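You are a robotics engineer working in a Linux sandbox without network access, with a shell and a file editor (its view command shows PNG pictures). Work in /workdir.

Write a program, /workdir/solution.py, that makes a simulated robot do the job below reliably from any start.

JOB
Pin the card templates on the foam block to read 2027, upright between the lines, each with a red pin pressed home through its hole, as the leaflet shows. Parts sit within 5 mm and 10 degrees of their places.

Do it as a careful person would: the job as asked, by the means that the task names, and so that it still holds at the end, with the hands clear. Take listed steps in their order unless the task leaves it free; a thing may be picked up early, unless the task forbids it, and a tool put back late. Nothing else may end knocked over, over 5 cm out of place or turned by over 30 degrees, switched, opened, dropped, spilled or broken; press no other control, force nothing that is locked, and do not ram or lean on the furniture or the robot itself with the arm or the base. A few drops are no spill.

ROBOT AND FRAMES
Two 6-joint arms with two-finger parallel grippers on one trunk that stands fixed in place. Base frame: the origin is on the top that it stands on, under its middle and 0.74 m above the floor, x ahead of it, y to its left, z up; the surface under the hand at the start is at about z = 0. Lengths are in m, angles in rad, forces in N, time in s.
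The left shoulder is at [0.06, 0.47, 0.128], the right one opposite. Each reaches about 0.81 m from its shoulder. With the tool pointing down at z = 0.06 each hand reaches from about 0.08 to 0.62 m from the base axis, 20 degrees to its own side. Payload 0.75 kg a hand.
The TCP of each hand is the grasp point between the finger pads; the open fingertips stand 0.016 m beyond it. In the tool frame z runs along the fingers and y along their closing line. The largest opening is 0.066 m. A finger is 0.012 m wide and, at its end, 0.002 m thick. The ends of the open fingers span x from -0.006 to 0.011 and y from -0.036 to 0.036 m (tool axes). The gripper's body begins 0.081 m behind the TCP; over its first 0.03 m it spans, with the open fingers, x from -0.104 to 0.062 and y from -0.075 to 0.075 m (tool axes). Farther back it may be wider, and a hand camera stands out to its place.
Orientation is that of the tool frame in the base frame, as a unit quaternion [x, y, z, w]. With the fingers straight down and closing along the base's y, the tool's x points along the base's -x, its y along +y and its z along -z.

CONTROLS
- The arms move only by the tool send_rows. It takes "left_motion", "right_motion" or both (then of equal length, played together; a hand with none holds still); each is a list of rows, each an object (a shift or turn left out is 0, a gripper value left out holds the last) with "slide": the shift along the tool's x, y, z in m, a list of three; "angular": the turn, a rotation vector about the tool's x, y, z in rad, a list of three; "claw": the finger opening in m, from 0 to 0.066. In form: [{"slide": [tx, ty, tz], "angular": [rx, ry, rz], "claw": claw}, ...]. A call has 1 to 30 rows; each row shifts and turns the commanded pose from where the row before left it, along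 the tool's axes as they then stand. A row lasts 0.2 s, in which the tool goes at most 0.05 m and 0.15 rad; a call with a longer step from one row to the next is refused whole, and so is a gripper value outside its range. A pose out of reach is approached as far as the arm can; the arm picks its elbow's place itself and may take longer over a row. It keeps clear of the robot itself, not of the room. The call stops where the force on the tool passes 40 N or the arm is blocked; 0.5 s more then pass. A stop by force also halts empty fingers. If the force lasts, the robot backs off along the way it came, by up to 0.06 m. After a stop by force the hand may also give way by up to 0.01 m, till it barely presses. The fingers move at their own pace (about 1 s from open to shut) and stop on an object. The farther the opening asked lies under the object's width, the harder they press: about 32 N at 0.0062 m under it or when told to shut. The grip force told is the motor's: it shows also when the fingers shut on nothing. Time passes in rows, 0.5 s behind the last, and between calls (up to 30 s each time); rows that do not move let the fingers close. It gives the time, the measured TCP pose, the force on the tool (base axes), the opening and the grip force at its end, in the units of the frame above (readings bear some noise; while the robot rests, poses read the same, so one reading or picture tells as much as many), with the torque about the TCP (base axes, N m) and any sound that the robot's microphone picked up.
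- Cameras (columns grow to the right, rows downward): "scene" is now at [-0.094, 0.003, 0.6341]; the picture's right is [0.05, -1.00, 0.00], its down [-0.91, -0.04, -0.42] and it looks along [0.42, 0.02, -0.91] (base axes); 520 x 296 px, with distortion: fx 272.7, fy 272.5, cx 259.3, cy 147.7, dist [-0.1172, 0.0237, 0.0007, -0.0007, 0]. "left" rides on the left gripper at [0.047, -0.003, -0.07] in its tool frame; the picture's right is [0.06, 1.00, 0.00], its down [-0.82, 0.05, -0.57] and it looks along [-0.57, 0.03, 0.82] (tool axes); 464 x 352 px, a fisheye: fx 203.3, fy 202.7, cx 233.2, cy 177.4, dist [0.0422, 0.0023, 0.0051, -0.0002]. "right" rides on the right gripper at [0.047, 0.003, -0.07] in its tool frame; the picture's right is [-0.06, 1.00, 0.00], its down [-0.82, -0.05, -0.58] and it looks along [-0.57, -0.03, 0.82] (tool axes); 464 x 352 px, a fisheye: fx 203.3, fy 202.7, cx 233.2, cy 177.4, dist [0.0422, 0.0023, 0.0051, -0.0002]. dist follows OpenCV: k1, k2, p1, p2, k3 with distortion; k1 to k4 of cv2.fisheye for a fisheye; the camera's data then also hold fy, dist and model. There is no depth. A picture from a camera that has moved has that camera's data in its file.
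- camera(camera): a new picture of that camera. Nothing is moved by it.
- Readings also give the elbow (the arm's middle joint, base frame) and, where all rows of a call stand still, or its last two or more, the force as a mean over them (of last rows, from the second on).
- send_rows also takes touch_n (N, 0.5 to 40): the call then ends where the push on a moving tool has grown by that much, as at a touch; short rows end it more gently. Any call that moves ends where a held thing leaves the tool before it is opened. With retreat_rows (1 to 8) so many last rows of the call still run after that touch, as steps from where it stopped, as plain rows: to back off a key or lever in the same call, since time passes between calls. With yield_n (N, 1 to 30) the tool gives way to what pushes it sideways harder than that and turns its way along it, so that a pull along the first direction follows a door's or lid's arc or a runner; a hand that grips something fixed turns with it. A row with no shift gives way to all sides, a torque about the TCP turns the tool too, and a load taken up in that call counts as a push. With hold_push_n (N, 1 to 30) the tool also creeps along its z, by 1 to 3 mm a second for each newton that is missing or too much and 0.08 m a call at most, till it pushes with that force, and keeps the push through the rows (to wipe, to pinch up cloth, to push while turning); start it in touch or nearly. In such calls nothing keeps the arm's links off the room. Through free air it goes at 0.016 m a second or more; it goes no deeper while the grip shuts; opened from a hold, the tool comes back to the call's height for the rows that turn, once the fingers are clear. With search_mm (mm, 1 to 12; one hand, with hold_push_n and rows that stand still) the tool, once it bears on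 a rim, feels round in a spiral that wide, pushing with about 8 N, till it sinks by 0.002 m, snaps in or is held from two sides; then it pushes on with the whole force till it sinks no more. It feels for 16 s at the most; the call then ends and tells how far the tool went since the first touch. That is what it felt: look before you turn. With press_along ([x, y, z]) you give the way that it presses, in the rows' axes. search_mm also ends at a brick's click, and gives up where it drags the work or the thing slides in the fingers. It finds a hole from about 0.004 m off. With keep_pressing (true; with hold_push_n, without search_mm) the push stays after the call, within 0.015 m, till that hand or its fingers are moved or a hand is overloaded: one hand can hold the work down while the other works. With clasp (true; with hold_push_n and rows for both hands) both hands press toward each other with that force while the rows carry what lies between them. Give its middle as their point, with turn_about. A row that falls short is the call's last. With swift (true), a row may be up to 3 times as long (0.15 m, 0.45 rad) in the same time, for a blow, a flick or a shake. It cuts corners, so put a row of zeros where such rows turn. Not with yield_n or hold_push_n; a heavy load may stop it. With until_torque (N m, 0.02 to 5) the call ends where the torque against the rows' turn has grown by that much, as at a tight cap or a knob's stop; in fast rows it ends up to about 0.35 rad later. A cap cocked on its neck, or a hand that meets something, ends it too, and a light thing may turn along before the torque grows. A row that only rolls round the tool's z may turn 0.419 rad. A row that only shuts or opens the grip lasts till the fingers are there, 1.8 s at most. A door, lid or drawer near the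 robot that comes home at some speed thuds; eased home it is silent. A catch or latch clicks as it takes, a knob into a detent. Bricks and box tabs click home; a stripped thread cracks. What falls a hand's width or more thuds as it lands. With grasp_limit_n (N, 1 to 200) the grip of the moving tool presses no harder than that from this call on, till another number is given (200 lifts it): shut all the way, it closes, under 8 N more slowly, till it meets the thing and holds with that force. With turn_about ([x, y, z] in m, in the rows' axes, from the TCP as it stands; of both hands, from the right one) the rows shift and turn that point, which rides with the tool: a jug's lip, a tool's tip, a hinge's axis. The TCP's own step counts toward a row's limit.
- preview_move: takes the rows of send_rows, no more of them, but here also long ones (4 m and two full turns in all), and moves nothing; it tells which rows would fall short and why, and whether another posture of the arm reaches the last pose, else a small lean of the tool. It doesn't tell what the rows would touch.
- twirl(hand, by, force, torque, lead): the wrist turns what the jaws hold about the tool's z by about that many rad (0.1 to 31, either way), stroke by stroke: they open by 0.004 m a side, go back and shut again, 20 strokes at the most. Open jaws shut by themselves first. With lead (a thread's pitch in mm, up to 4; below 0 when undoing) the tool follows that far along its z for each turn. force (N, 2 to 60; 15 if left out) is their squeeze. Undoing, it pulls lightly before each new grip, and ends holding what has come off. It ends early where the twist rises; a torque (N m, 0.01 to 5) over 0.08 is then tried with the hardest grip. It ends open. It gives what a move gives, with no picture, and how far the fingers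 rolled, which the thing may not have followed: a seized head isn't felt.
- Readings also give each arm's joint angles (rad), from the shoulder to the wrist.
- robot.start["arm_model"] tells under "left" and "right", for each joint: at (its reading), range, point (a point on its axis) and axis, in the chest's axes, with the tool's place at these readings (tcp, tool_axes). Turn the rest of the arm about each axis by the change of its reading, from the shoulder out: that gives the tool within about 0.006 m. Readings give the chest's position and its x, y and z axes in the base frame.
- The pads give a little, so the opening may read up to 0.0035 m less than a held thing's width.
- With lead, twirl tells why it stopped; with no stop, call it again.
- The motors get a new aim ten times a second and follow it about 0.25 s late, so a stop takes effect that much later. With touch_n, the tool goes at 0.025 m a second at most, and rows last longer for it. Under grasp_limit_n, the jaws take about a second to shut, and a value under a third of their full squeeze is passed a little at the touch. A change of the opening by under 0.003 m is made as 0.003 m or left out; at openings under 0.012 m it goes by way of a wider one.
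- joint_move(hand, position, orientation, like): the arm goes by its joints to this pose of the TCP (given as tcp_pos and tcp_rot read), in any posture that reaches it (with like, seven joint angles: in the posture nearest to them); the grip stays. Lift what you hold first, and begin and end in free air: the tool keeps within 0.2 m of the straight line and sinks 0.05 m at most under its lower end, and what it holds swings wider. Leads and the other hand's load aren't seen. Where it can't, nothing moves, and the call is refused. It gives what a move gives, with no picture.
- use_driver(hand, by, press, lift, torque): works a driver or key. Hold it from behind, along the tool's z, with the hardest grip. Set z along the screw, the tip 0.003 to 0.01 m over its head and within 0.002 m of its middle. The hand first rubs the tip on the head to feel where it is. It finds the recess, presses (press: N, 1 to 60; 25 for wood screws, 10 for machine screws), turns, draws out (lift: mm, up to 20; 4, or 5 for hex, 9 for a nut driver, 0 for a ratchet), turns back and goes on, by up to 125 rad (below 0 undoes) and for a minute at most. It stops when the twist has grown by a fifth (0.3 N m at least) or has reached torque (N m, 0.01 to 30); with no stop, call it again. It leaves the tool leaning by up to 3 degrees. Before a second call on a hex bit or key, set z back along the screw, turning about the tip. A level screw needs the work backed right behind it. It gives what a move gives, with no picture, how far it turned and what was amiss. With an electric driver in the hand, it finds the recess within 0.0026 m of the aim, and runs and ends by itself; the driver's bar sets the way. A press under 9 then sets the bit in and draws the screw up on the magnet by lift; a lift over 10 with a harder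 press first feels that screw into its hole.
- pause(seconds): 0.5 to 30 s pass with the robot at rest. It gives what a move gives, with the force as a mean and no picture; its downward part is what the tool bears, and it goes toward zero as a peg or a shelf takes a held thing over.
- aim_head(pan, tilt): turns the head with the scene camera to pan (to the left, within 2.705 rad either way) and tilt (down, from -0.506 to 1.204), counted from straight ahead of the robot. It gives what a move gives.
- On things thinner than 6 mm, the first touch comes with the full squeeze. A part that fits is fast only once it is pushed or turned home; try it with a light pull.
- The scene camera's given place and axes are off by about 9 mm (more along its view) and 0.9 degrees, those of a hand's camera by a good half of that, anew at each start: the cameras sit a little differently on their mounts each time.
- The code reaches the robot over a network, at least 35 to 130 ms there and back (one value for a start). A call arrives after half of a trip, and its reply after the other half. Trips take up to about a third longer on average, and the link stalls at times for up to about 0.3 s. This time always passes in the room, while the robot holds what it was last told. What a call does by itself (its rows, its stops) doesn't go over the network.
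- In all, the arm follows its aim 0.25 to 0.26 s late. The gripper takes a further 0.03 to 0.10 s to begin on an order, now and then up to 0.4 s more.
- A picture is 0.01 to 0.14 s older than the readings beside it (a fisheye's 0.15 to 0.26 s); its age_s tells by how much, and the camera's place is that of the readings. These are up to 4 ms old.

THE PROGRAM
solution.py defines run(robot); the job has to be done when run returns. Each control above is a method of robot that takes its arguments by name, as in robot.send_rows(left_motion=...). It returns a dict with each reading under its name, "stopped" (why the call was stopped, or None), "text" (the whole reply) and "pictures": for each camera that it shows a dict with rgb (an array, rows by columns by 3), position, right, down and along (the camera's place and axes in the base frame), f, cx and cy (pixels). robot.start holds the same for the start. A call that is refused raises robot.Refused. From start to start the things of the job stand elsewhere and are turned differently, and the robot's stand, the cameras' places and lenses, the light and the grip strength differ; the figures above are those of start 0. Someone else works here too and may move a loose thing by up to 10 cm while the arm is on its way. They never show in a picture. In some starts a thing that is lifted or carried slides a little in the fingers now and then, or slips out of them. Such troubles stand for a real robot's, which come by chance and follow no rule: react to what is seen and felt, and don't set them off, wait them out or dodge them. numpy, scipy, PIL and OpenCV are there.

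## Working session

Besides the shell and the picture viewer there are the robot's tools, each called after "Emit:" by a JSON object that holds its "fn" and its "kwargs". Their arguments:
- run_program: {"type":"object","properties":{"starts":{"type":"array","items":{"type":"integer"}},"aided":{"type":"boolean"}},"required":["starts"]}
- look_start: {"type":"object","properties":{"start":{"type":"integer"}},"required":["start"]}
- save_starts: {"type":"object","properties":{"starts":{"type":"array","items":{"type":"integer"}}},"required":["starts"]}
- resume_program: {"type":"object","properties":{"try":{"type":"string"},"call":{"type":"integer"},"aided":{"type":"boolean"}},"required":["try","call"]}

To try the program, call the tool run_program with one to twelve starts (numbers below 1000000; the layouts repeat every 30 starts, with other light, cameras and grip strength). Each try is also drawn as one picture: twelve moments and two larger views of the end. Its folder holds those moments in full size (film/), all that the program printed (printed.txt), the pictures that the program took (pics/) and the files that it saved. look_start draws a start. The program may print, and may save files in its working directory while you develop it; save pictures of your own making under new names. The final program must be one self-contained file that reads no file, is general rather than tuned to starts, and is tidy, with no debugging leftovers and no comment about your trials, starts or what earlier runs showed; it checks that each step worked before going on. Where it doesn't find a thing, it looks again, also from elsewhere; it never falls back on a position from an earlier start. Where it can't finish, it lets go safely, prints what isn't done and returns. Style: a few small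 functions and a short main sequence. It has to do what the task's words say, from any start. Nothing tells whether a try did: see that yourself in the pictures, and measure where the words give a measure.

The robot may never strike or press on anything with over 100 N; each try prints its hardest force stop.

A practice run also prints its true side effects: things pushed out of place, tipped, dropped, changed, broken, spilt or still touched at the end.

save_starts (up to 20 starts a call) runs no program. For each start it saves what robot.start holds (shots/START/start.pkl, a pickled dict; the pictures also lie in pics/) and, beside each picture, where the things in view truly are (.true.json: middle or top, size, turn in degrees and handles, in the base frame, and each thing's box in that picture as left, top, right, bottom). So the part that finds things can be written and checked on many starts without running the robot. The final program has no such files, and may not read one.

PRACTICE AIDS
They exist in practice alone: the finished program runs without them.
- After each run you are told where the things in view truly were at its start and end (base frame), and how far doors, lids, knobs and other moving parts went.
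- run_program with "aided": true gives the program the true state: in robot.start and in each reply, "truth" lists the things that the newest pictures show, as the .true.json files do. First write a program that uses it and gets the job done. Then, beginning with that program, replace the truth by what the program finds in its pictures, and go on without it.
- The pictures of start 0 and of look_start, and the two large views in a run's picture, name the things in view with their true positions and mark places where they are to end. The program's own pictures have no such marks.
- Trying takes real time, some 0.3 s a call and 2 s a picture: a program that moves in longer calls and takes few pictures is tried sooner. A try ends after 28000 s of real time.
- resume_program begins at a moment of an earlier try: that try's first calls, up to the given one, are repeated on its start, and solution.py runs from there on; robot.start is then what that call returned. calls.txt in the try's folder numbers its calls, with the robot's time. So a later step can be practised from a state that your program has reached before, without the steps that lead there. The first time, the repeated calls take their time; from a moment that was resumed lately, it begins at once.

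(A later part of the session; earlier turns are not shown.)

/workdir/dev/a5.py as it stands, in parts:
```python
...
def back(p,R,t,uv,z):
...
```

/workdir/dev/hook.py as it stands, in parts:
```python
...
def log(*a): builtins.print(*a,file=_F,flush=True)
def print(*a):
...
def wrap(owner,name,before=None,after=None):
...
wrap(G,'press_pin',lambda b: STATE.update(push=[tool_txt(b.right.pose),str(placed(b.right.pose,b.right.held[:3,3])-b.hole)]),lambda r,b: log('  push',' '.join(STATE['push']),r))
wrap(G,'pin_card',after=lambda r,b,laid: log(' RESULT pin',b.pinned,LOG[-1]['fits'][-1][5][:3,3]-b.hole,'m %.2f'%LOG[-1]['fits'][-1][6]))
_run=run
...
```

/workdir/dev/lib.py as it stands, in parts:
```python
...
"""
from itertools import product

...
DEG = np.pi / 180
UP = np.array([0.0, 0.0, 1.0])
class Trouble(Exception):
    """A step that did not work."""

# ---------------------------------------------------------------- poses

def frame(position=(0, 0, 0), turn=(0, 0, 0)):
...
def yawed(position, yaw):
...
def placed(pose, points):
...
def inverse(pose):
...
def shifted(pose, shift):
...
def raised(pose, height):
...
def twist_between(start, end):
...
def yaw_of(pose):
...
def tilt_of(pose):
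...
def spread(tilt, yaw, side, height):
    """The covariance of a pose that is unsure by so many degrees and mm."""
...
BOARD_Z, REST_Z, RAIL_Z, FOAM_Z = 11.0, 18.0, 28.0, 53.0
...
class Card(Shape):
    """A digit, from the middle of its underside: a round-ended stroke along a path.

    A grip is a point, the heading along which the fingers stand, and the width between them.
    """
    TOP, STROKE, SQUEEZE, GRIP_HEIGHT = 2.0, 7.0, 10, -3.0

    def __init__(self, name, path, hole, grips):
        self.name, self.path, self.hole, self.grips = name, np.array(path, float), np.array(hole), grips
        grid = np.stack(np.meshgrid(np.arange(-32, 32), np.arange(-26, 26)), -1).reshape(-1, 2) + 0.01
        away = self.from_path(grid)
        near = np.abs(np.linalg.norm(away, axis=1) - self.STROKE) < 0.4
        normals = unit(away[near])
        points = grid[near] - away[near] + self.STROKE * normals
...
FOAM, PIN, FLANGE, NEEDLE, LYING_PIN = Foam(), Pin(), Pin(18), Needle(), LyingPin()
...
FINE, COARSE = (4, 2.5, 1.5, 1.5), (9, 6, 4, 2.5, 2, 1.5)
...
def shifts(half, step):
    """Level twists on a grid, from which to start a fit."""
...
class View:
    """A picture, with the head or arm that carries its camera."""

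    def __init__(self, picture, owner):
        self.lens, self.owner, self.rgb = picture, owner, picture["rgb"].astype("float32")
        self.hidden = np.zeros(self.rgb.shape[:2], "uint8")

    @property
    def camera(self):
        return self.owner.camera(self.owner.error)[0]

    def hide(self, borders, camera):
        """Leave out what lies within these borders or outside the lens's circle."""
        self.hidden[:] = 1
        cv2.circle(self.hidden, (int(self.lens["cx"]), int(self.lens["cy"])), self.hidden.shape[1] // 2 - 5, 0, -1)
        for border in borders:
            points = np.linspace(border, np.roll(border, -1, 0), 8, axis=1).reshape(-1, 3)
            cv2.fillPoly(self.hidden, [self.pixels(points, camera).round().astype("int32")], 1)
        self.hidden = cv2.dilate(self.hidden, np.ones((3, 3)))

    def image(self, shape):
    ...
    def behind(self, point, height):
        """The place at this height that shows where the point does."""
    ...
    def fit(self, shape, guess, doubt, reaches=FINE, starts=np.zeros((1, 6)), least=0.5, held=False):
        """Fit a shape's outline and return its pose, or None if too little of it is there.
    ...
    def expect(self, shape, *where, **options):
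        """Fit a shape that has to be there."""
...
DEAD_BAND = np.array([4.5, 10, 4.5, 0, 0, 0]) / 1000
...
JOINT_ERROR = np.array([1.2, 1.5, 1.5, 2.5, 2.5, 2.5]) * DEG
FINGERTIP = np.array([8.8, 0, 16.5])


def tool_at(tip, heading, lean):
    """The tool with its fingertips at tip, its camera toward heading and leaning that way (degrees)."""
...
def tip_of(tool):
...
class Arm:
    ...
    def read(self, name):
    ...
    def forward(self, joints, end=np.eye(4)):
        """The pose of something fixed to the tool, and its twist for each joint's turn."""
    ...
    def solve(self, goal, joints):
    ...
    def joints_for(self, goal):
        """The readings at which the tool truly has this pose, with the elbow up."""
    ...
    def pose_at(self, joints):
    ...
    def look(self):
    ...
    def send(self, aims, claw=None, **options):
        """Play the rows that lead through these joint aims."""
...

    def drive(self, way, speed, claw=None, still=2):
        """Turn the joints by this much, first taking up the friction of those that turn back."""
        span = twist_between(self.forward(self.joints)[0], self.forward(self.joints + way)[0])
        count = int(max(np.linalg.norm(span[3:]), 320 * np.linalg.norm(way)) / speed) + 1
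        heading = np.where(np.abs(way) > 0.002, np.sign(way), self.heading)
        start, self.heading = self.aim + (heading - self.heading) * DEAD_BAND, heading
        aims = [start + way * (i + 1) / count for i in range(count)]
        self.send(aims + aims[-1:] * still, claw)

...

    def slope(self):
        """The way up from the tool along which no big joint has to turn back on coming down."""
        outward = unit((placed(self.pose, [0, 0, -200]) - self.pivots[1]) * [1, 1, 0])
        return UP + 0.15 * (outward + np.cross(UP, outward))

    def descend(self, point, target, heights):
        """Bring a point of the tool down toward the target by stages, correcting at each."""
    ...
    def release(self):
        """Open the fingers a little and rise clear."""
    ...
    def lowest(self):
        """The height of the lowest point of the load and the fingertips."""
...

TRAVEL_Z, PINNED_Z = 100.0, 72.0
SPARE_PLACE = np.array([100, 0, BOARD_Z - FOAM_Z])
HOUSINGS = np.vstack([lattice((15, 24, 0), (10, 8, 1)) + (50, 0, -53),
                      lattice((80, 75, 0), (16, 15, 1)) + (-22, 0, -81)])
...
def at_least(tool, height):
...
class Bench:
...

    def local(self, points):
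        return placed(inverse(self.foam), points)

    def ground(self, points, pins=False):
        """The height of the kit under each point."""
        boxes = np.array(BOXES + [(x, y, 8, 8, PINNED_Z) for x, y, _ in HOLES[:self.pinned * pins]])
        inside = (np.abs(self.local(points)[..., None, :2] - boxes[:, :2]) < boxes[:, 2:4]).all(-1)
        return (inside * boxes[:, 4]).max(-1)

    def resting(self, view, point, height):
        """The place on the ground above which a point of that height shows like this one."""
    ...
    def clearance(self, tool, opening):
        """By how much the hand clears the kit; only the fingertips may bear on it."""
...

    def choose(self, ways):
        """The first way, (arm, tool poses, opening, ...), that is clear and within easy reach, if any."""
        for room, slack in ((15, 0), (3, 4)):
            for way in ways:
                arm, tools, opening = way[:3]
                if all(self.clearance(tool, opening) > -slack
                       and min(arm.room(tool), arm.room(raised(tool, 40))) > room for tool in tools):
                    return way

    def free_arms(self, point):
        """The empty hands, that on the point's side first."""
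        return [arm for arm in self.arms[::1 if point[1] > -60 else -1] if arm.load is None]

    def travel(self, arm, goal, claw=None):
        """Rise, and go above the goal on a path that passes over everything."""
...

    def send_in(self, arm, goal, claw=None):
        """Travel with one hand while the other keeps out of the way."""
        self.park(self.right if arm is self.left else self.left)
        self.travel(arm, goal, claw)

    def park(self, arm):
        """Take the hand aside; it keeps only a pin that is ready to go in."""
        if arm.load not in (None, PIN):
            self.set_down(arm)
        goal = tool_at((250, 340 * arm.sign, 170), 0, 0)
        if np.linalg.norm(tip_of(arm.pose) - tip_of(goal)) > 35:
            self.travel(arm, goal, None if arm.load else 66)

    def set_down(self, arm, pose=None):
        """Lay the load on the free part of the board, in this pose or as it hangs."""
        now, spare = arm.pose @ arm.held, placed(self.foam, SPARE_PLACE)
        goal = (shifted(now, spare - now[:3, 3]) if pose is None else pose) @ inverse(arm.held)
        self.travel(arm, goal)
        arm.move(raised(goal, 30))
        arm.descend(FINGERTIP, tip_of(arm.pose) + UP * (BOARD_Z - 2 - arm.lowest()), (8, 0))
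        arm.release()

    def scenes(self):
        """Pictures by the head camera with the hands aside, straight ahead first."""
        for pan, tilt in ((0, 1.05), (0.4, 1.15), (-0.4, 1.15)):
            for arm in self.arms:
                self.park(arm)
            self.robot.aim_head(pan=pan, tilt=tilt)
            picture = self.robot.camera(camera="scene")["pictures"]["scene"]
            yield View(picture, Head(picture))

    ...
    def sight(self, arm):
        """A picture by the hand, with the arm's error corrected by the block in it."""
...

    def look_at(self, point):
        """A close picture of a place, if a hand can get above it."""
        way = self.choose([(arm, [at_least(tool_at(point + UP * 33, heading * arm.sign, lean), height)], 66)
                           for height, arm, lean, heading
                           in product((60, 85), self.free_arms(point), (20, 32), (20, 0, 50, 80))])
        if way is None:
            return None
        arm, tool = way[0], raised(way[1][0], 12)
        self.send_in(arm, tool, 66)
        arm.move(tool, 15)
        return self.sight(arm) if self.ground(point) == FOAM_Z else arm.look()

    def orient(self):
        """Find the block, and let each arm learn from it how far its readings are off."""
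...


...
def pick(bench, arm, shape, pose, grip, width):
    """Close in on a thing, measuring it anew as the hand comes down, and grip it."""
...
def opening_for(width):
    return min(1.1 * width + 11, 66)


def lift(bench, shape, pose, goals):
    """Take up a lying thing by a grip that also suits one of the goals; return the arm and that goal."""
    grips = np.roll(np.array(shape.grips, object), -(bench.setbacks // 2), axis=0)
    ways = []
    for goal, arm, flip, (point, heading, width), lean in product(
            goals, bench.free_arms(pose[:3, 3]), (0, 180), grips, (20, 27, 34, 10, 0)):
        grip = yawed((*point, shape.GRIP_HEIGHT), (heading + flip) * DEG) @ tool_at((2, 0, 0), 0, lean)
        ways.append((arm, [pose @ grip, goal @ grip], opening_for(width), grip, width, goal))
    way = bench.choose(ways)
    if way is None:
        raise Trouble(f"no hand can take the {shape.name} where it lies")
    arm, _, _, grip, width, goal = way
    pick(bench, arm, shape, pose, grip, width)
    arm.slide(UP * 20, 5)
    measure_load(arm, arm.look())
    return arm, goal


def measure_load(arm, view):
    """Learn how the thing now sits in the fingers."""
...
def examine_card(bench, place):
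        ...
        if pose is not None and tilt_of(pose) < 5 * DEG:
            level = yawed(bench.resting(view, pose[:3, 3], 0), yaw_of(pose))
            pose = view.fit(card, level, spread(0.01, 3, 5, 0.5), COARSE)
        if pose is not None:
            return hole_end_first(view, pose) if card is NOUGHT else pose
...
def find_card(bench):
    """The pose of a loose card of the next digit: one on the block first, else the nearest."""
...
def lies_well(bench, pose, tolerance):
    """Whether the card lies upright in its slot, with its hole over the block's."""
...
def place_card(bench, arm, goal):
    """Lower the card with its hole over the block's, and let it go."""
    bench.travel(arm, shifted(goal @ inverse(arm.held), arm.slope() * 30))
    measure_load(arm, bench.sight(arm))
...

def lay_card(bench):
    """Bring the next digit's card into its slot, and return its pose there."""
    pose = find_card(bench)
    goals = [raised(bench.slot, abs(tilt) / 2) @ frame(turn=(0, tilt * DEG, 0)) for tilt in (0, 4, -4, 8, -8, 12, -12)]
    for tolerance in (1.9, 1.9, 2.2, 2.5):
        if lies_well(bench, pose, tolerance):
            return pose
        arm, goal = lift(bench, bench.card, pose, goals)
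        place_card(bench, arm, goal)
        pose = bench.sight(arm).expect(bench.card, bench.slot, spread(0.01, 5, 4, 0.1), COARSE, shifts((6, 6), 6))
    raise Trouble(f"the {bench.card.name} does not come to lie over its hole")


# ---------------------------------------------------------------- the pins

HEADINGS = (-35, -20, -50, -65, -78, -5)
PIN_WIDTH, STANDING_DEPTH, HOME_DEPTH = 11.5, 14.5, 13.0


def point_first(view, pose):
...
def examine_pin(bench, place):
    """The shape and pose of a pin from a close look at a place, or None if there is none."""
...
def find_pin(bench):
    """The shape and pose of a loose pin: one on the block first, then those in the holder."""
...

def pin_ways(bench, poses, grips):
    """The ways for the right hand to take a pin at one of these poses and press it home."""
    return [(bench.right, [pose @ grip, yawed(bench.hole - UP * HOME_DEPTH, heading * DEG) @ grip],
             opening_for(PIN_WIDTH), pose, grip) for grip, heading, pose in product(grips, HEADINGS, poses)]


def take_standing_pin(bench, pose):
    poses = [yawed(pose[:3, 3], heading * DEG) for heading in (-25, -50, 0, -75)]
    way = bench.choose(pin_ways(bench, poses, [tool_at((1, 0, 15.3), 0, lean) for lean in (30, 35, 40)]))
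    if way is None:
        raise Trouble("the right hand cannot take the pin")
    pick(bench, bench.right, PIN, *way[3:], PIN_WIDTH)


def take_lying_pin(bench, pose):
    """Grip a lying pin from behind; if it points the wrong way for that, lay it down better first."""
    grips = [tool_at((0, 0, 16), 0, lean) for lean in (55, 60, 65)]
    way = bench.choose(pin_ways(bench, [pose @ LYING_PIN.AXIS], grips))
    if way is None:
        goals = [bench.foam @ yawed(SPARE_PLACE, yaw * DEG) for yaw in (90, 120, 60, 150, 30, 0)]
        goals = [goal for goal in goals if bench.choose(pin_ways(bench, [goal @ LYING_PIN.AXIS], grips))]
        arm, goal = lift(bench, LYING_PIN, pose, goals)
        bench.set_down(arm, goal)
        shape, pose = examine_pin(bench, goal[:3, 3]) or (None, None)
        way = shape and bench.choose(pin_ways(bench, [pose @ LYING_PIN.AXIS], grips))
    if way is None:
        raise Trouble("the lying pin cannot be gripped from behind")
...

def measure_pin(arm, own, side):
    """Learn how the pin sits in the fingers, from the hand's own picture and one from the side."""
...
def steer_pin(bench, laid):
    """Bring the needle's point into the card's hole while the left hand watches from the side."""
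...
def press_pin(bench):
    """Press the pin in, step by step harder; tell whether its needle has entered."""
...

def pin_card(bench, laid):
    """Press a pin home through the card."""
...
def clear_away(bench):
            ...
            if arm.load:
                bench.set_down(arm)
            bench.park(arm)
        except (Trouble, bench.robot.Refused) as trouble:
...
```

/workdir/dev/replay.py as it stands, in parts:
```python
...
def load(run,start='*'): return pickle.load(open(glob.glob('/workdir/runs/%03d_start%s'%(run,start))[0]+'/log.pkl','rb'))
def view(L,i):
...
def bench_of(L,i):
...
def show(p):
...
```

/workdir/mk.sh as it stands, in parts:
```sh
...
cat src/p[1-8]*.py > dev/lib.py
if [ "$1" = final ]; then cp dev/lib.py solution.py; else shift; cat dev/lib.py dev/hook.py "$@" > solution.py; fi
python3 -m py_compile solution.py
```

```bash
cd /workdir; python3 - <<'E'
import sys; sys.path.insert(0,'dev'); from ed import sub
def cut(path,a,b,new):
    s=open(path).read(); i=s.index(a); j=s.index(b,i) if b else len(s); open(path,'w').write(s[:i]+new+s[j:])
sub('src/p1_geom.py','from itertools import product','from itertools import islice, product')
sub('src/p2_shapes.py','7.0, 10, -3.0','7.0, 10, -2.3')
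p='src/p4_arm.py'
sub(p,'FINGERTIP = np.array([8.8, 0, 16.5])','FINGERTIP = np.array([8.8, 0, 16.5])\nTRAVEL_Z = 100.0')
cut(p,'    def drive(','    def slope','''    def drive(self, way, speed, claw=None, still=2, bend=lambda joints: joints):
        """Turn the joints by this much, first taking up the friction of those that turn back."""
        span = twist_between(self.forward(self.joints)[0], self.forward(self.joints + way)[0])
        count = int(max(np.linalg.norm(span[3:]), 320 * np.linalg.norm(way)) / speed) + 1
        heading = np.where(np.abs(way) > 0.002, np.sign(way), self.heading)
        lead, self.heading = self.aim - self.joints + (heading - self.heading) * DEAD_BAND, heading
        aims = [bend(self.joints + way * (i + 1) / count) + lead for i in range(count)]
        self.send(aims + aims[-1:] * still, claw)

    def move(self, goal, speed=10):
        self.drive(self.joints_for(goal) - self.joints, speed)

    def slide(self, shift, speed, still=2):
        goal = shifted(self.forward(self.joints)[0], shift)
        self.drive(self.solve(goal, self.joints) - self.joints, speed, still=still)

    def aloft(self, joints):
        """These joints, with the shoulder raised so far that the fingertips pass over everything."""
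        lack = max(TRAVEL_Z - tip_of(self.pose_at(joints))[2], 0)
        return joints + np.eye(6)[1] * lack / self.forward(joints, frame(FINGERTIP))[1][5, 1]

    def travel(self, goal, claw=None):
        """Rise, and go above the goal without dipping on the way."""
        lack = TRAVEL_Z - tip_of(self.pose)[2]
        if lack > 8:
            self.slide(UP * min(lack, 40), 20, still=0)
        if lack > 48:
            self.drive(self.aloft(self.joints) - self.joints, 30, still=0)
        end = self.joints_for(raised(goal, np.clip(TRAVEL_Z - tip_of(goal)[2], 0, 40)))
        self.drive(self.aloft(end) - self.joints, 35, claw, bend=self.aloft)

''')
p='src/p6_bench.py'
sub(p,'''TRAVEL_Z, PINNED_Z = 100.0, 72.0
SPARE_PLACE = np.array([100, 0, BOARD_Z - FOAM_Z])
''','''PINNED_Z = 72.0
SPARE_PLACES = [yawed((100, y, BOARD_Z - FOAM_Z), yaw * DEG)
                for yaw in (0, 45, -45, 90, -90, 120, -120, 180) for y in (0, 60, -60, 110)]
''')
sub(p,'''    def local(self, points):
        return placed(inverse(self.foam), points)

''','''    @property
    def spare_places(self):
        """Poses on the free part of the board, between the block and the leaflet."""
        return [self.foam @ place for place in SPARE_PLACES]

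''')
sub(p,'''        inside = (np.abs(self.local(points)[..., None, :2] - boxes[:, :2]) < boxes[:, 2:4]).all(-1)
        return (inside * boxes[:, 4]).max(-1)''','''        away = placed(inverse(self.foam), points)[..., None, :2] - boxes[:, :2]
        return ((np.abs(away) < boxes[:, 2:4]).all(-1) * boxes[:, 4]).max(-1)''')
cut(p,'    def choose(','    def free_arms','''    def suited(self, ways):
        """The ways, (arm, tool pose, ...), that are clear and in easy reach; failing that, those that barely are."""
        for room, slack in ((15, 0), (3, 4)):
            found = False
            for way in ways:
                arm, tools, opening = way[:3]
                if all(self.clearance(tool, opening) > -slack
                       and arm.room(tool) > room and arm.room(raised(tool, 40)) > room for tool in tools):
                    found = True
                    yield way
            if found:
                return

    def choose(self, ways, purpose):
        for way in self.suited(ways):
            return way
        raise Trouble(f"no hand can get to {purpose}")

''')
cut(p,'    def travel(','    def scenes','''    def send_in(self, arm, goal, claw=None):
        """Travel with one hand while the other keeps out of the way."""
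        self.park(self.right if arm is self.left else self.left)
        arm.travel(goal, claw)

    def needle_is_in(self, arm):
        point = placed(arm.pose, arm.held[:3, 3])
        return arm.load is PIN and point[2] < self.ground(point) - 2 and point[2] > RAIL_Z

    def park(self, arm):
        """Take the hand aside; it keeps only a pin that is ready to go in."""
        if arm.load and self.needle_is_in(arm):
            arm.release()
        if arm.load not in (None, PIN):
            self.set_down(arm, self.spare_places)
        goal = tool_at((250, 340 * arm.sign, 170), 0, 0)
        if np.linalg.norm(tip_of(arm.pose) - tip_of(goal)) > 35:
            arm.travel(goal, None if arm.load else 66)

    def set_down(self, arm, places):
        """Lay the load on the board, at the first of these poses that the hand gets to."""
        ways = [(arm, [place @ inverse(arm.held)], arm.width) for place in places]
        _, (tool,), _ = self.choose(ways, "a free place")
        arm.travel(tool)
        arm.move(raised(tool, 30))
        arm.descend(FINGERTIP, tip_of(arm.pose) + UP * (BOARD_Z - 1 - arm.lowest()), (8, 0))
        arm.release()

''')
cut(p,'    def look_at(','    def orient','''    def look_at(self, point):
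        """A close picture of a place, if a hand can get above it."""
        ways = [(arm, [at_least(tool_at(point + UP * 33, heading * arm.sign, lean), height)], 66)
                for height, arm, lean, heading in product((60, 85), self.free_arms(point), (20, 32), (20, 0, 50, 80))]
        for arm, (tool,), _ in self.suited(ways):
            self.send_in(arm, raised(tool, 12), 66)
            arm.move(raised(tool, 12), 15)
            return self.sight(arm) if self.ground(point) == FOAM_Z else arm.look()

''')
p='src/p7_cards.py'
sub(p,'return min(1.1 * width + 11, 66)','return min(width + 11, 66)')
cut(p,'def lift(','def measure_load','''def lift(bench, shape, pose, goals):
    """Take up a lying thing by a grip that also suits one of the goals; return the arm and that goal."""
    turn = bench.setbacks // 2 % len(shape.grips)
    ways = []
    for arm, flip, (point, heading, width), lean in product(
            bench.free_arms(pose[:3, 3]), (0, 180), shape.grips[turn:] + shape.grips[:turn], (20, 27, 34, 10, 0)):
        grip = yawed((*point, shape.GRIP_HEIGHT), (heading + flip) * DEG) @ tool_at((2, 0, 0), 0, lean)
        ways.append((arm, [pose @ grip], opening_for(width), grip, width))
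    ways = [(arm, [goal @ grip], opening, grip, width, goal)
            for goal, (arm, _, opening, grip, width) in product(goals, bench.suited(ways))]
    arm, _, _, grip, width, goal = bench.choose(ways, f"the {shape.name}")
    pick(bench, arm, shape, pose, grip, width)
    arm.slide(UP * 20, 5)
    measure_load(arm, arm.look())
    return arm, goal


''')
sub(p,'''            level = yawed(bench.resting(view, pose[:3, 3], 0), yaw_of(pose))
            pose = view.fit(card, level, spread(0.01, 3, 5, 0.5), COARSE)
''','''            start = np.r_[0, 0, 0, view.behind(pose[:3, 3], place[2]) - place]
            pose = view.fit(card, yawed(place, yaw_of(pose)), spread(0.01, 3, 4, 0.5), COARSE, [start])
''')
sub(p,'    bench.travel(arm, shifted(goal @ inverse(arm.held), arm.slope() * 30))','    arm.travel(shifted(goal @ inverse(arm.held), arm.slope() * 30))')
cut(p,'def lay_card(',None,'''def lay_card(bench):
    """Bring the next digit's card into its slot, and return its pose there.

    A hand at the end of its reach lets the card down slanting, or leaves it on the board for the other.
    """
    card, pose = bench.card, find_card(bench)
    goals = [raised(bench.slot, abs(tilt) / 2) @ frame(turn=(0, tilt * DEG, 0)) for tilt in (0, 4, -4, 8, -8, 12, -12)]
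    for tolerance in (1.9, 1.9, 1.9, 2.2, 2.5):
        if lies_well(bench, pose, tolerance):
            return pose
        arm, goal = lift(bench, card, pose, goals + bench.spare_places)
        if goal[2, 3] < RAIL_Z:
            bench.set_down(arm, [goal, *bench.spare_places])
            pose = find_card(bench)
        else:
            place_card(bench, arm, goal)
            pose = bench.sight(arm).expect(card, bench.slot, spread(0.01, 5, 4, 0.1), COARSE, shifts((6, 6), 6))
    raise Trouble(f"the {card.name} does not come to lie over its hole")
''')
p='src/p8_pins.py'
cut(p,'def pin_ways(','def measure_pin','''def pin_ways(bench, poses, grips):
    """The ways for the right hand to take a pin at one of these poses and press it home."""
    return [(bench.right, [pose @ grip, yawed(bench.hole - UP * HOME_DEPTH, heading * DEG) @ grip],
             opening_for(PIN_WIDTH), pose, grip) for grip, heading, pose in product(grips, HEADINGS, poses)]


def take_standing_pin(bench, pose):
    poses = [yawed(pose[:3, 3], heading * DEG) for heading in (-25, -50, 0, -75)]
    *_, pose, grip = bench.choose(pin_ways(bench, poses, STANDING_GRIPS), "the pin")
    pick(bench, bench.right, PIN, pose, grip, PIN_WIDTH)


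def take_lying_pin(bench, pose):
    """Grip a lying pin from behind; if it lies badly for that, lay it down better first."""
    if not any(bench.suited(pin_ways(bench, [pose @ LYING_PIN.AXIS], LYING_GRIPS))):
        ways = pin_ways(bench, [place @ LYING_PIN.AXIS for place in bench.spare_places], LYING_GRIPS)
        goals = [way[3] @ inverse(LYING_PIN.AXIS) for way in islice(bench.suited(ways), 8)]
        arm, goal = lift(bench, LYING_PIN, pose, goals)
        bench.set_down(arm, [goal, *goals])
        _, pose = examine_pin(bench, goal[:3, 3]) or find_pin(bench)
    arm, *_, grip = bench.choose(pin_ways(bench, [pose @ LYING_PIN.AXIS], LYING_GRIPS), "the lying pin")
    pick(bench, arm, LYING_PIN, pose, LYING_PIN.AXIS @ grip, PIN_WIDTH)
    arm.load, arm.held = PIN, arm.held @ LYING_PIN.AXIS


''')
sub(p,'''PIN_WIDTH, STANDING_DEPTH''','''STANDING_GRIPS = [tool_at((1, 0, 15.3), 0, lean) for lean in (30, 35, 40)]
LYING_GRIPS = [tool_at((0, 0, 16), 0, lean) for lean in (55, 60, 65)]
PIN_WIDTH, STANDING_DEPTH''')
cut(p,'def pin_card(','# ------','''def watch(bench, pin):
    """Post the left hand where it sees the hole from the side of a pin held in this pose."""
    side = yaw_of(pin) / DEG + 105
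    bench.left.travel(tool_at(placed(yawed(bench.hole, side * DEG), (150, 0, 45)), side, 30), 66)
    bench.sight(bench.left)


def insert_pin(bench, laid):
    """Carry the pin to the hole and press it in, aiming anew if it stands on the rim."""
    arm = bench.right
    arm.slide(UP * 25, 3)
    homes = [yawed(bench.hole - UP * HOME_DEPTH, heading * DEG) for heading in HEADINGS]
    _, (tool,), _ = bench.choose([(arm, [home @ inverse(arm.held)], 22) for home in homes], "the hole")
    watch(bench, tool @ arm.held)
    arm.travel(shifted(tool, arm.slope() * 43))
    for _ in range(3):
        steer_pin(bench, laid)
        if press_pin(bench):
            return
        arm.slide(UP * 12, 3)
    raise Trouble("the needle does not find the hole")


def pin_card(bench, laid):
    """Press a pin home through the card, and see that it is home."""
    arm, hole = bench.right, bench.hole
    if arm.load is None:
        shape, pose = find_pin(bench)
        (take_standing_pin if shape is PIN else take_lying_pin)(bench, pose)
    if bench.needle_is_in(arm):
        watch(bench, arm.pose @ arm.held)
        press_pin(bench)
    else:
        insert_pin(bench, laid)
    arm.release()
    pin = bench.sight(bench.left).expect(PIN, frame(hole - UP * 12), spread(1, 0.01, 1, 3), COARSE[1:])
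    if hole[2] - pin[2, 3] < HOME_DEPTH - 1.2:
        raise Trouble("the pin is not home yet")


''')
sub(p,'bench.set_down(arm)\n','bench.set_down(arm, bench.spare_places)\n')
sub('dev/hook.py',"wrap(G,'pin_card'","wrap(Bench,'set_down',lambda b,arm,places: log('  set_down',arm.side,arm.load.name,show(inverse(b.foam)@places[0]),'call',SPY[0].n))\nwrap(G,'pin_card'")
E
./mk.sh dev; cd dev; cat > q7.py <<'E'
from replay import *
import lib,time
L=load(23,11)
class Stop(Exception): pass
def fake(bench,arm,shape,pose,grip,width): raise Stop(arm,grip,width)
def txt(t): return 'h%d l%d'%(np.arctan2(t[0,1],-t[1,1])/DEG,np.arccos(-t[2,2])/DEG)
def mk(foam,k):
    b=bench_of(L,0); b.foam=foam; b.pinned=k
    b.arms=b.left,b.right=[view(L,[i for i,l in enumerate(L) if l['state'].get('side')==s][0]).owner for s in ('left','right')]
    return b
def plan(b,shape,pose,goals):
    ch=b.choose; rec=[]
    def c(ways,p): rec.append(ch(ways,p)); return rec[-1]
    b.choose=c; lib.pick=fake
    try: lift(b,shape,pose,goals)
    except Stop: pass
    finally: del b.choose
    arm,(t,),_,grip,w,goal=rec[-1]
    return goal,'%s w%d %s>%s t%d r%d'%(arm.side[0],w,txt(pose@grip),txt(t),tilt_of(goal)/DEG,min(arm.room(t),arm.room(raised(t,40)),arm.room(pose@grip),99))
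if __name__=='__main__':
  for c in [(131,0),(131,50),(131,-50),(181,0),(181,50),(231,-100),(231,50),(231,100)]:
    foam=frame((*c,53)); t0=time.time(); out=[]
    for k,r in enumerate([(114,182),(10,182),(10,258),(114,258)]):
        b=mk(foam,k); pose=foam@frame((*r,-35))
        goals=[raised(b.slot,abs(t)/2)@frame(turn=(0,t*DEG,0)) for t in (0,4,-4,8,-8,12,-12)]+b.spare_places
        g,s=plan(b,b.card,pose,goals)
        if g[2,3]<28: s+=' RELAY%s '%(inverse(foam)@g)[:2,3].astype(int)+plan(b,b.card,g,goals)[1]
        w=b.choose(pin_ways(b,[yawed(placed(foam,(22,-270+28*k,-39.5)),h*DEG) for h in (-25,-50,0,-75)],STANDING_GRIPS),'')
        l=next(b.suited(pin_ways(b,[p@LYING_PIN.AXIS for p in b.spare_places],LYING_GRIPS)),None)
        out.append(s+' | pin '+txt(w[1][0])+'>'+txt(w[1][1])+' | lying '+('-' if l is None else txt(l[1][0])+'>'+txt(l[1][1])))
    print(c,'%.0fs'%(time.time()-t0)); print('   '+'\n   '.join(out),flush=True)
E
python3 q7.py
```

```text
(131, 0) 2s
   l w44 h0 l19>h0 l19 t0 r59 | pin h-25 l29>h-35 l29 | lying h90 l35>h-34 l54
   l w44 h0 l19>h0 l19 t0 r32 | pin h-25 l29>h-35 l29 | lying h90 l35>h-34 l54
   l w44 h0 l19>h0 l19 t0 r29 | pin h-25 l29>h-35 l29 | lying h90 l35>h-34 l54
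   l w14 h90 l19>h90 l23 t11 r17 | pin h-25 l29>h-35 l29 | lying h90 l35>h-34 l54
(131, 50) 2s
   l w44 h0 l19>h0 l19 t0 r71 | pin h-25 l40>h-34 l40 | lying h90 l35>h-34 l54
   l w44 h0 l19>h0 l19 t0 r44 | pin h-25 l29>h-35 l29 | lying h90 l35>h-34 l54
   l w44 h0 l19>h0 l19 t0 r41 | pin h-25 l29>h-35 l29 | lying h90 l35>h-34 l54
   l w46 h0 l19>h0 l19 t0 r35 | pin h-25 l29>h-35 l29 | lying h90 l35>h-34 l54
(131, -50) 4s
   l w44 h0 l19>h0 l19 t0 r47 | pin h-25 l29>h-35 l29 | lying h90 l35>h-34 l54
   l w44 h0 l19>h0 l19 t0 r20 | pin h-25 l29>h-35 l29 | lying h90 l35>h-34 l54
   l w44 h0 l10>h0 l10 t0 r21 RELAY[100   0] r w44 h0 l19>h0 l19 t0 r56 | pin h-25 l29>h-35 l29 | lying h90 l35>h-34 l54
   l w14 h90 l19>h90 l19 t0 r84 RELAY[100   0] r w14 h-26 l19>h-26 l19 t0 r55 | pin h-25 l29>h-35 l29 | lying h90 l35>h-34 l54
(181, 0) 2s
   l w44 h0 l19>h0 l19 t0 r99 | pin h-25 l29>h-35 l29 | lying h90 l35>h-34 l54
   l w44 h0 l19>h0 l19 t0 r81 | pin h-25 l29>h-35 l29 | lying h90 l35>h-34 l54
   l w44 h0 l19>h0 l19 t0 r33 | pin h-25 l29>h-35 l29 | lying h90 l35>h-34 l54
   l w14 h90 l19>h90 l19 t0 r25 | pin h-25 l29>h-35 l29 | lying h90 l35>h-34 l54
(181, 50) 2s
   l w44 h0 l19>h0 l19 t0 r91 | pin h-25 l29>h-64 l30 | lying h90 l35>h-34 l54
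   l w44 h0 l19>h0 l19 t0 r93 | pin h-25 l29>h-35 l29 | lying h90 l35>h-34 l54
   l w44 h0 l19>h0 l19 t0 r77 | pin h-25 l29>h-35 l29 | lying h90 l35>h-34 l54
   l w14 h90 l19>h90 l19 t0 r37 | pin h-25 l29>h-35 l29 | lying h90 l35>h-34 l54
(231, -100) 2s
   l w44 h0 l19>h0 l19 t0 r36 | pin h-25 l29>h-35 l29 | lying h90 l35>h-34 l54
   l w58 h90 l19>h90 l19 t0 r56 | pin h-25 l29>h-35 l29 | lying h90 l35>h-34 l54
   l w58 h90 l26>h90 l26 t0 r39 | pin h-25 l29>h-35 l29 | lying h90 l35>h-34 l54
   l w14 h90 l34>h90 l34 t7 r16 | pin h-25 l29>h-35 l29 | lying h90 l35>h-34 l54
(231, 50) 5s
   l w44 h0 l19>h0 l19 t0 r83 | pin h-25 l29>h-64 l30 | lying -
   l w44 h0 l19>h0 l19 t0 r99 | pin h-25 l29>h-50 l29 | lying h90 l35>h-34 l54
   l w44 h0 l19>h0 l19 t0 r56 | pin h-25 l29>h-35 l29 | lying h90 l35>h-34 l54
   l w14 h90 l19>h90 l19 t0 r86 | pin h-25 l29>h-35 l29 | lying h90 l35>h-34 l54
(231, 100) 5s
   l w44 h0 l19>h0 l19 t0 r63 | pin h-25 l40>h-78 l40 | lying -
   l w44 h0 l19>h0 l19 t0 r86 | pin h-25 l29>h-64 l30 | lying h90 l35>h-49 l54
   l w44 h0 l19>h0 l19 t0 r46 | pin h-25 l29>h-35 l29 | lying h90 l35>h-34 l54
   l w14 h90 l19>h90 l19 t0 r98 | pin h-25 l29>h-35 l29 | lying h90 l35>h-34 l54
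```

```bash
cd /workdir; ls; wc -l src/*.py; cat mk.sh; cat src/p1_geom.py src/p2_shapes.py
```

```text
__pycache__
dev
mk.sh
old
pics
runs
shots
solution.py
src
start0
v
   91 src/p1_geom.py
  191 src/p2_shapes.py
  160 src/p3_view.py
  217 src/p4_arm.py
   39 src/p5_find.py
  159 src/p6_bench.py
  123 src/p7_cards.py
  192 src/p8_pins.py
 1172 total
#!/bin/bash
# usage: mk.sh final | mk.sh dev [extra hook files]
cd /workdir
cat src/p[1-8]*.py > dev/lib.py
if [ "$1" = final ]; then cp dev/lib.py solution.py; else shift; cat dev/lib.py dev/hook.py "$@" > solution.py; fi
python3 -m py_compile solution.py
"""Pin the card digits 2027 on the ruled foam block.

The left hand lays each card over its hole, the right hand presses a pin
through it. Things are measured by fitting their outlines to the pictures; the
same fits tell how far each arm truly is from its readings.

Lengths are in mm. A pose is a 4x4 matrix; a twist is a turn (rad) and a shift.
"""
from itertools import islice, product

import cv2
import numpy as np
from scipy.linalg import block_diag
from scipy.ndimage import map_coordinates
from scipy.spatial.transform import Rotation

DEG = np.pi / 180
UP = np.array([0.0, 0.0, 1.0])


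class Trouble(Exception):
    """A step that did not work."""


# ---------------------------------------------------------------- poses

def frame(position=(0, 0, 0), turn=(0, 0, 0)):
    pose = np.eye(4)
    pose[:3, :3] = cv2.Rodrigues(np.array(turn, float))[0]
    pose[:3, 3] = position
    return pose


def yawed(position, yaw):
    return frame(position, UP * yaw)


def placed(pose, points):
    return np.asarray(points, float) @ pose[:3, :3].T + pose[:3, 3]


def inverse(pose):
    return np.linalg.inv(pose)


def shifted(pose, shift):
    return frame(shift) @ pose


def raised(pose, height):
    return shifted(pose, UP * height)


def twisted(pose, twist):
    """The pose turned about its own origin and shifted, both in base axes."""
    return frame(pose[:3, 3] + twist[3:], twist[:3]) @ frame(-pose[:3, 3]) @ pose


def twist_between(start, end):
    turn = Rotation.from_matrix(end[:3, :3] @ start[:3, :3].T).as_rotvec()
    return np.r_[turn, end[:3, 3] - start[:3, 3]]


def yaw_of(pose):
    return np.arctan2(pose[1, 0], pose[0, 0])


def tilt_of(pose):
    return np.arccos(np.clip(pose[2, 2], -1, 1))


def distance(one, other):
    """How far apart two points are, seen from above."""
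    return np.hypot(*(one[:2] - other[:2]))


def unit(vectors):
    return vectors / (np.linalg.norm(vectors, axis=-1, keepdims=True) + 1e-12)


def spread(tilt, yaw, side, height):
    """The covariance of a pose that is unsure by so many degrees and mm."""
    return np.diag([tilt * DEG, tilt * DEG, yaw * DEG, side, side, height]) ** 2



def lattice(half, step):
    """The points of a grid round the origin, the nearest first."""
    axes = [np.arange(-h, h + 0.01, s) for h, s in zip(half, step)]
    points = np.stack(np.meshgrid(*axes), -1).reshape(-1, len(axes))
    return points[np.argsort(np.linalg.norm(points, axis=1), kind="stable")]


# ---------------------------------------------------------------- the kit

BOARD_Z, REST_Z, RAIL_Z, FOAM_Z = 11.0, 18.0, 28.0, 53.0
HOLDER = np.array([22.0, -228.0])
BOXES = [(62, 0, 135, 300, BOARD_Z), (0, 0, 52, 147, RAIL_Z), (0, 0, 42, 132, FOAM_Z),
         (*HOLDER, 13, 54, RAIL_Z), (320, 0, 100, 240, 100),
         *[(x, y, 23, 10, REST_Z) for x in (10, 114) for y in (182, 258)]]
HOLES = np.array([[-6, 94.5, 0], [22, 31.5, 0], [-6, -31.5, 0], [0, -99.5, 0]])
SLOTS = np.array([[0, 94.5, 0], [0, 31.5, 0], [0, -31.5, 0], [0, -94.5, 0]])


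def line_points(start, end, count):
    """Points along a straight edge, each with the edge's direction."""
    start, end = np.array(start, float), np.array(end, float)
    points = start + np.linspace(0.08, 0.92, count)[:, None] * (end - start)
    return np.c_[points, np.tile(unit(end - start), (count, 1))]


def ring_points(centre, radius, count):
    angle = np.arange(count) * 2 * np.pi / count
    out = np.c_[np.cos(angle), np.sin(angle), 0 * angle]
    return np.c_[centre + radius * out, np.cross(UP, out)]


def outward(edges, eye):
    """Points and normals of edges that run anticlockwise round a thing, as seen from the eye."""
    return edges[:, :3], unit(np.cross(edges[:, :3] - eye, edges[:, 3:]))


class Shape:
    """A thing with an outline; colour() gives an image in which it is brighter than its ground."""
    GRAIN, RADIUS, MASKED = 1.0, 40, True

    def dark_lines(self, eye, reach):
        return np.zeros((0, 3)), np.zeros((0, 3))


class Foam(Shape):
    """The block, from the middle of its top: x up the digits, y to the left."""
    HALF, TOP, RADIUS, GRAIN, name = np.array([42.0, 132.0]), 0.0, 160, 3.0, "block"

    def __init__(self):
        x, y = self.HALF
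        corners = [(x, -y, 0), (x, y, 0), (-x, y, 0), (-x, -y, 0), (x, -y, 0)]
        self.rim = np.vstack([line_points(a, b, count) for a, b, count
                              in zip(corners, corners[1:], (60, 30, 60, 30))])
        self.lines = np.vstack([line_points((x, -145, 0), (x, 145, 0), 70) for x in (-30, 30)])
        self.rings = np.vstack([ring_points(hole, 4.05, 16) for hole in HOLES])

    def beyond(self, points):
        return (np.abs(points) - self.HALF).max(1)

    @staticmethod
    def colour(rgb):
        return rgb.min(axis=2)

    def outline(self, eye):
        return outward(self.rim, eye)

    def dark_lines(self, eye, reach):
        if reach > 5:
            return super().dark_lines(eye, reach)
        return outward(np.vstack([self.lines, self.rings]) if reach <= 2 and eye[2] < 160 else self.lines, eye)


class Card(Shape):
    """A digit, from the middle of its underside: a round-ended stroke along a path.

    A grip is a point, the heading along which the fingers stand, and the width between them.
    """
    TOP, STROKE, SQUEEZE, GRIP_HEIGHT = 2.0, 7.0, 10, -2.3

    def __init__(self, name, path, hole, grips):
        self.name, self.path, self.hole, self.grips = name, np.array(path, float), np.array(hole), grips
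        grid = np.stack(np.meshgrid(np.arange(-32, 32), np.arange(-26, 26)), -1).reshape(-1, 2) + 0.01
        away = self.from_path(grid)
        near = np.abs(np.linalg.norm(away, axis=1) - self.STROKE) < 0.4
        normals = unit(away[near])
        points = grid[near] - away[near] + self.STROKE * normals
        free = self.beyond(points + 2 * normals) > 1.7
        self.points, self.normals = (np.c_[a[free], np.zeros(free.sum())] for a in (points, normals))

    def from_path(self, points):
        """The vector to each point from the nearest point of the stroke's middle line."""
        start, step = self.path[:-1], np.diff(self.path, axis=0)
        away = points[:, None] - start
        away -= np.clip((away * step).sum(2) / (step * step).sum(1), 0, 1)[..., None] * step
        return away[np.arange(len(points)), np.linalg.norm(away, axis=2).argmin(1)]

    def beyond(self, points):
        return np.linalg.norm(self.from_path(points), axis=1) - self.STROKE

    @staticmethod
    def colour(rgb):
        return rgb[..., 0] - rgb[..., 2]

    def outline(self, eye):
        wall_shows = ((eye - self.points) * self.normals).sum(1) > 0
        points = self.points + np.where(wall_shows, 0.65, 1.0)[:, None] * self.TOP * UP
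        return outward(np.c_[points, np.cross(UP, self.normals)], eye)


class Pin(Shape):
    """A push pin's head up to some height, from the pin's point, z toward the head."""
    PROFILE = np.array([[15.0, 6.2], [18.0, 6.2], [19.0, 4.9], [29.3, 4.9], [29.4, 6.5], [31.6, 6.5]])
    MIDDLE, SQUEEZE, MASKED, name, points = 23.3, 200, False, "pin", np.zeros((1, 3))

    def __init__(self, height=np.inf):
        self.height = height

    def covers(self, eye, points):
        """Whether the sight lines through these points meet the head."""
        rays = points[:, None] + unit(points - eye)[:, None] * np.arange(-24, 24.1, 0.3)[:, None]
        radius = np.interp(rays[..., 2], *self.PROFILE.T, left=-1, right=-1)
        return (np.hypot(rays[..., 0], rays[..., 1]) < radius).any(1)

    @staticmethod
    def flanks(eye, radius, low, high):
        swing = np.arccos(min(radius / (np.hypot(*eye[:2]) + 1e-9), 1))
        feet = [placed(yawed(0, np.arctan2(eye[1], eye[0]) + turn), [radius, 0, 0]) for turn in (swing, -swing)]
        return np.vstack([line_points(foot + UP * a, foot + UP * b, int(high - low))
                          for foot, (a, b) in zip(feet, [(low, high), (high, low)])])

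    @staticmethod
    def colour(rgb):
        return rgb[..., 0] - 1.5 * rgb[..., 1]

    def outline(self, eye):
        edges = [ring_points(UP * height, radius, 40) for height, radius in self.PROFILE[[0, 1, 4, 5]]]
        edges += [self.flanks(eye, radius, low, high)
                  for (low, radius), (high, _) in self.PROFILE.reshape(3, 2, 2)]
        points, normals = outward(np.vstack(edges), eye)
        ahead, behind = (self.covers(eye, points + step * normals) for step in (0.35, -0.35))
        normals[ahead] *= -1
        keep = (ahead != behind) & ~self.covers(eye, points + 1.2 * normals) & (points[:, 2] <= self.height)
        return points[keep], normals[keep]


class Needle(Pin):
    """The part of a pin's needle that shows past the head."""

    @staticmethod
    def colour(rgb):
        return -rgb[..., 0]

    def outline(self, eye):
        edges = np.vstack([self.flanks(eye, 0.95, low, low + 10.5) for low in (3, 3.5)])
        return outward(edges[~self.covers(eye, edges[:, :3] + UP)], eye)


class LyingPin(Pin):
    """A pin on its side, from the ground under the middle of its head, x toward its point."""
    AXIS = frame((Pin.MIDDLE, 0, 6.35), (0, -90 * DEG, 0))
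    GRIP_HEIGHT, grips, points = 1.0, [((0, 0), 0, 12)], np.array([[8.0, 0, 0], [-8, 0, 0]])

    def outline(self, eye):
        points, normals = super().outline(placed(inverse(self.AXIS), eye))
        return placed(self.AXIS, points), normals @ self.AXIS[:3, :3].T


class Fingers(Shape):
    """The fingers in the tool frame, as the hand's camera sees them."""
    BORDER = np.array([[32, 90, -75], [25, 35, -44], [18, 20, -27], [12.2, 7.7, 0.4], [8.84, 0.53, 16.8],
                       [-0.87, 0, 15.6], [-7.6, 1.74, -4.25], [-22, 3, -48], [-30, 4, -100], [-30, 90, -120]])
    MASKED, name = False, "pair of fingertips"

    def __init__(self, opening):
        self.borders = [(self.BORDER + [0, opening / 2, 0]) * [1, side, 1] for side in (1, -1)]
        self.edges = np.vstack([line_points(a, b, count) for c in (self.borders[0][3:7], self.borders[1][6:2:-1])
                                for a, b, count in zip(c, c[1:], (14, 8, 14))])

    @staticmethod
    def colour(rgb):
        return -np.minimum(rgb.max(axis=2), 150)

    def outline(self, eye):
        return outward(self.edges, eye)


ROUND = np.linspace(0, 2 * np.pi, 41)
TWO = Card("2", [(13, 15), (19.4, 10.7), (21.8, 7.1), (22.6, -0.4), (20.8, -9.4), (17.5, -13.6),
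                 (12.5, -15), (7.1, -13.4), (-22, 16), (-22, -16)], (-6, 0, 0),
           [((12.7, 0), 0, 44), ((0, 0), 90, 58.6), ((-1, -5.2), -45, 14), ((-22, -12), 90, 14)])
NOUGHT = Card("0", np.c_[22 * np.cos(ROUND), 15.4 * np.sin(ROUND)], (22, 0, 0),
              [((0, 0), 0, 44.8), ((0, 0), 90, 58), ((12.6, 12.6), -26, 14), ((12.6, -12.6), 26, 14)])
SEVEN = Card("7", [(22, 16), (22, -16), (-22, 6)], (0, -5, 0),
             [((22, 11), 90, 14), ((-4, -3), -26.6, 14), ((22, 0), 0, 46)])
DIGITS = [TWO, NOUGHT, TWO, SEVEN]
FOAM, PIN, FLANGE, NEEDLE, LYING_PIN = Foam(), Pin(), Pin(18), Needle(), LyingPin()
```

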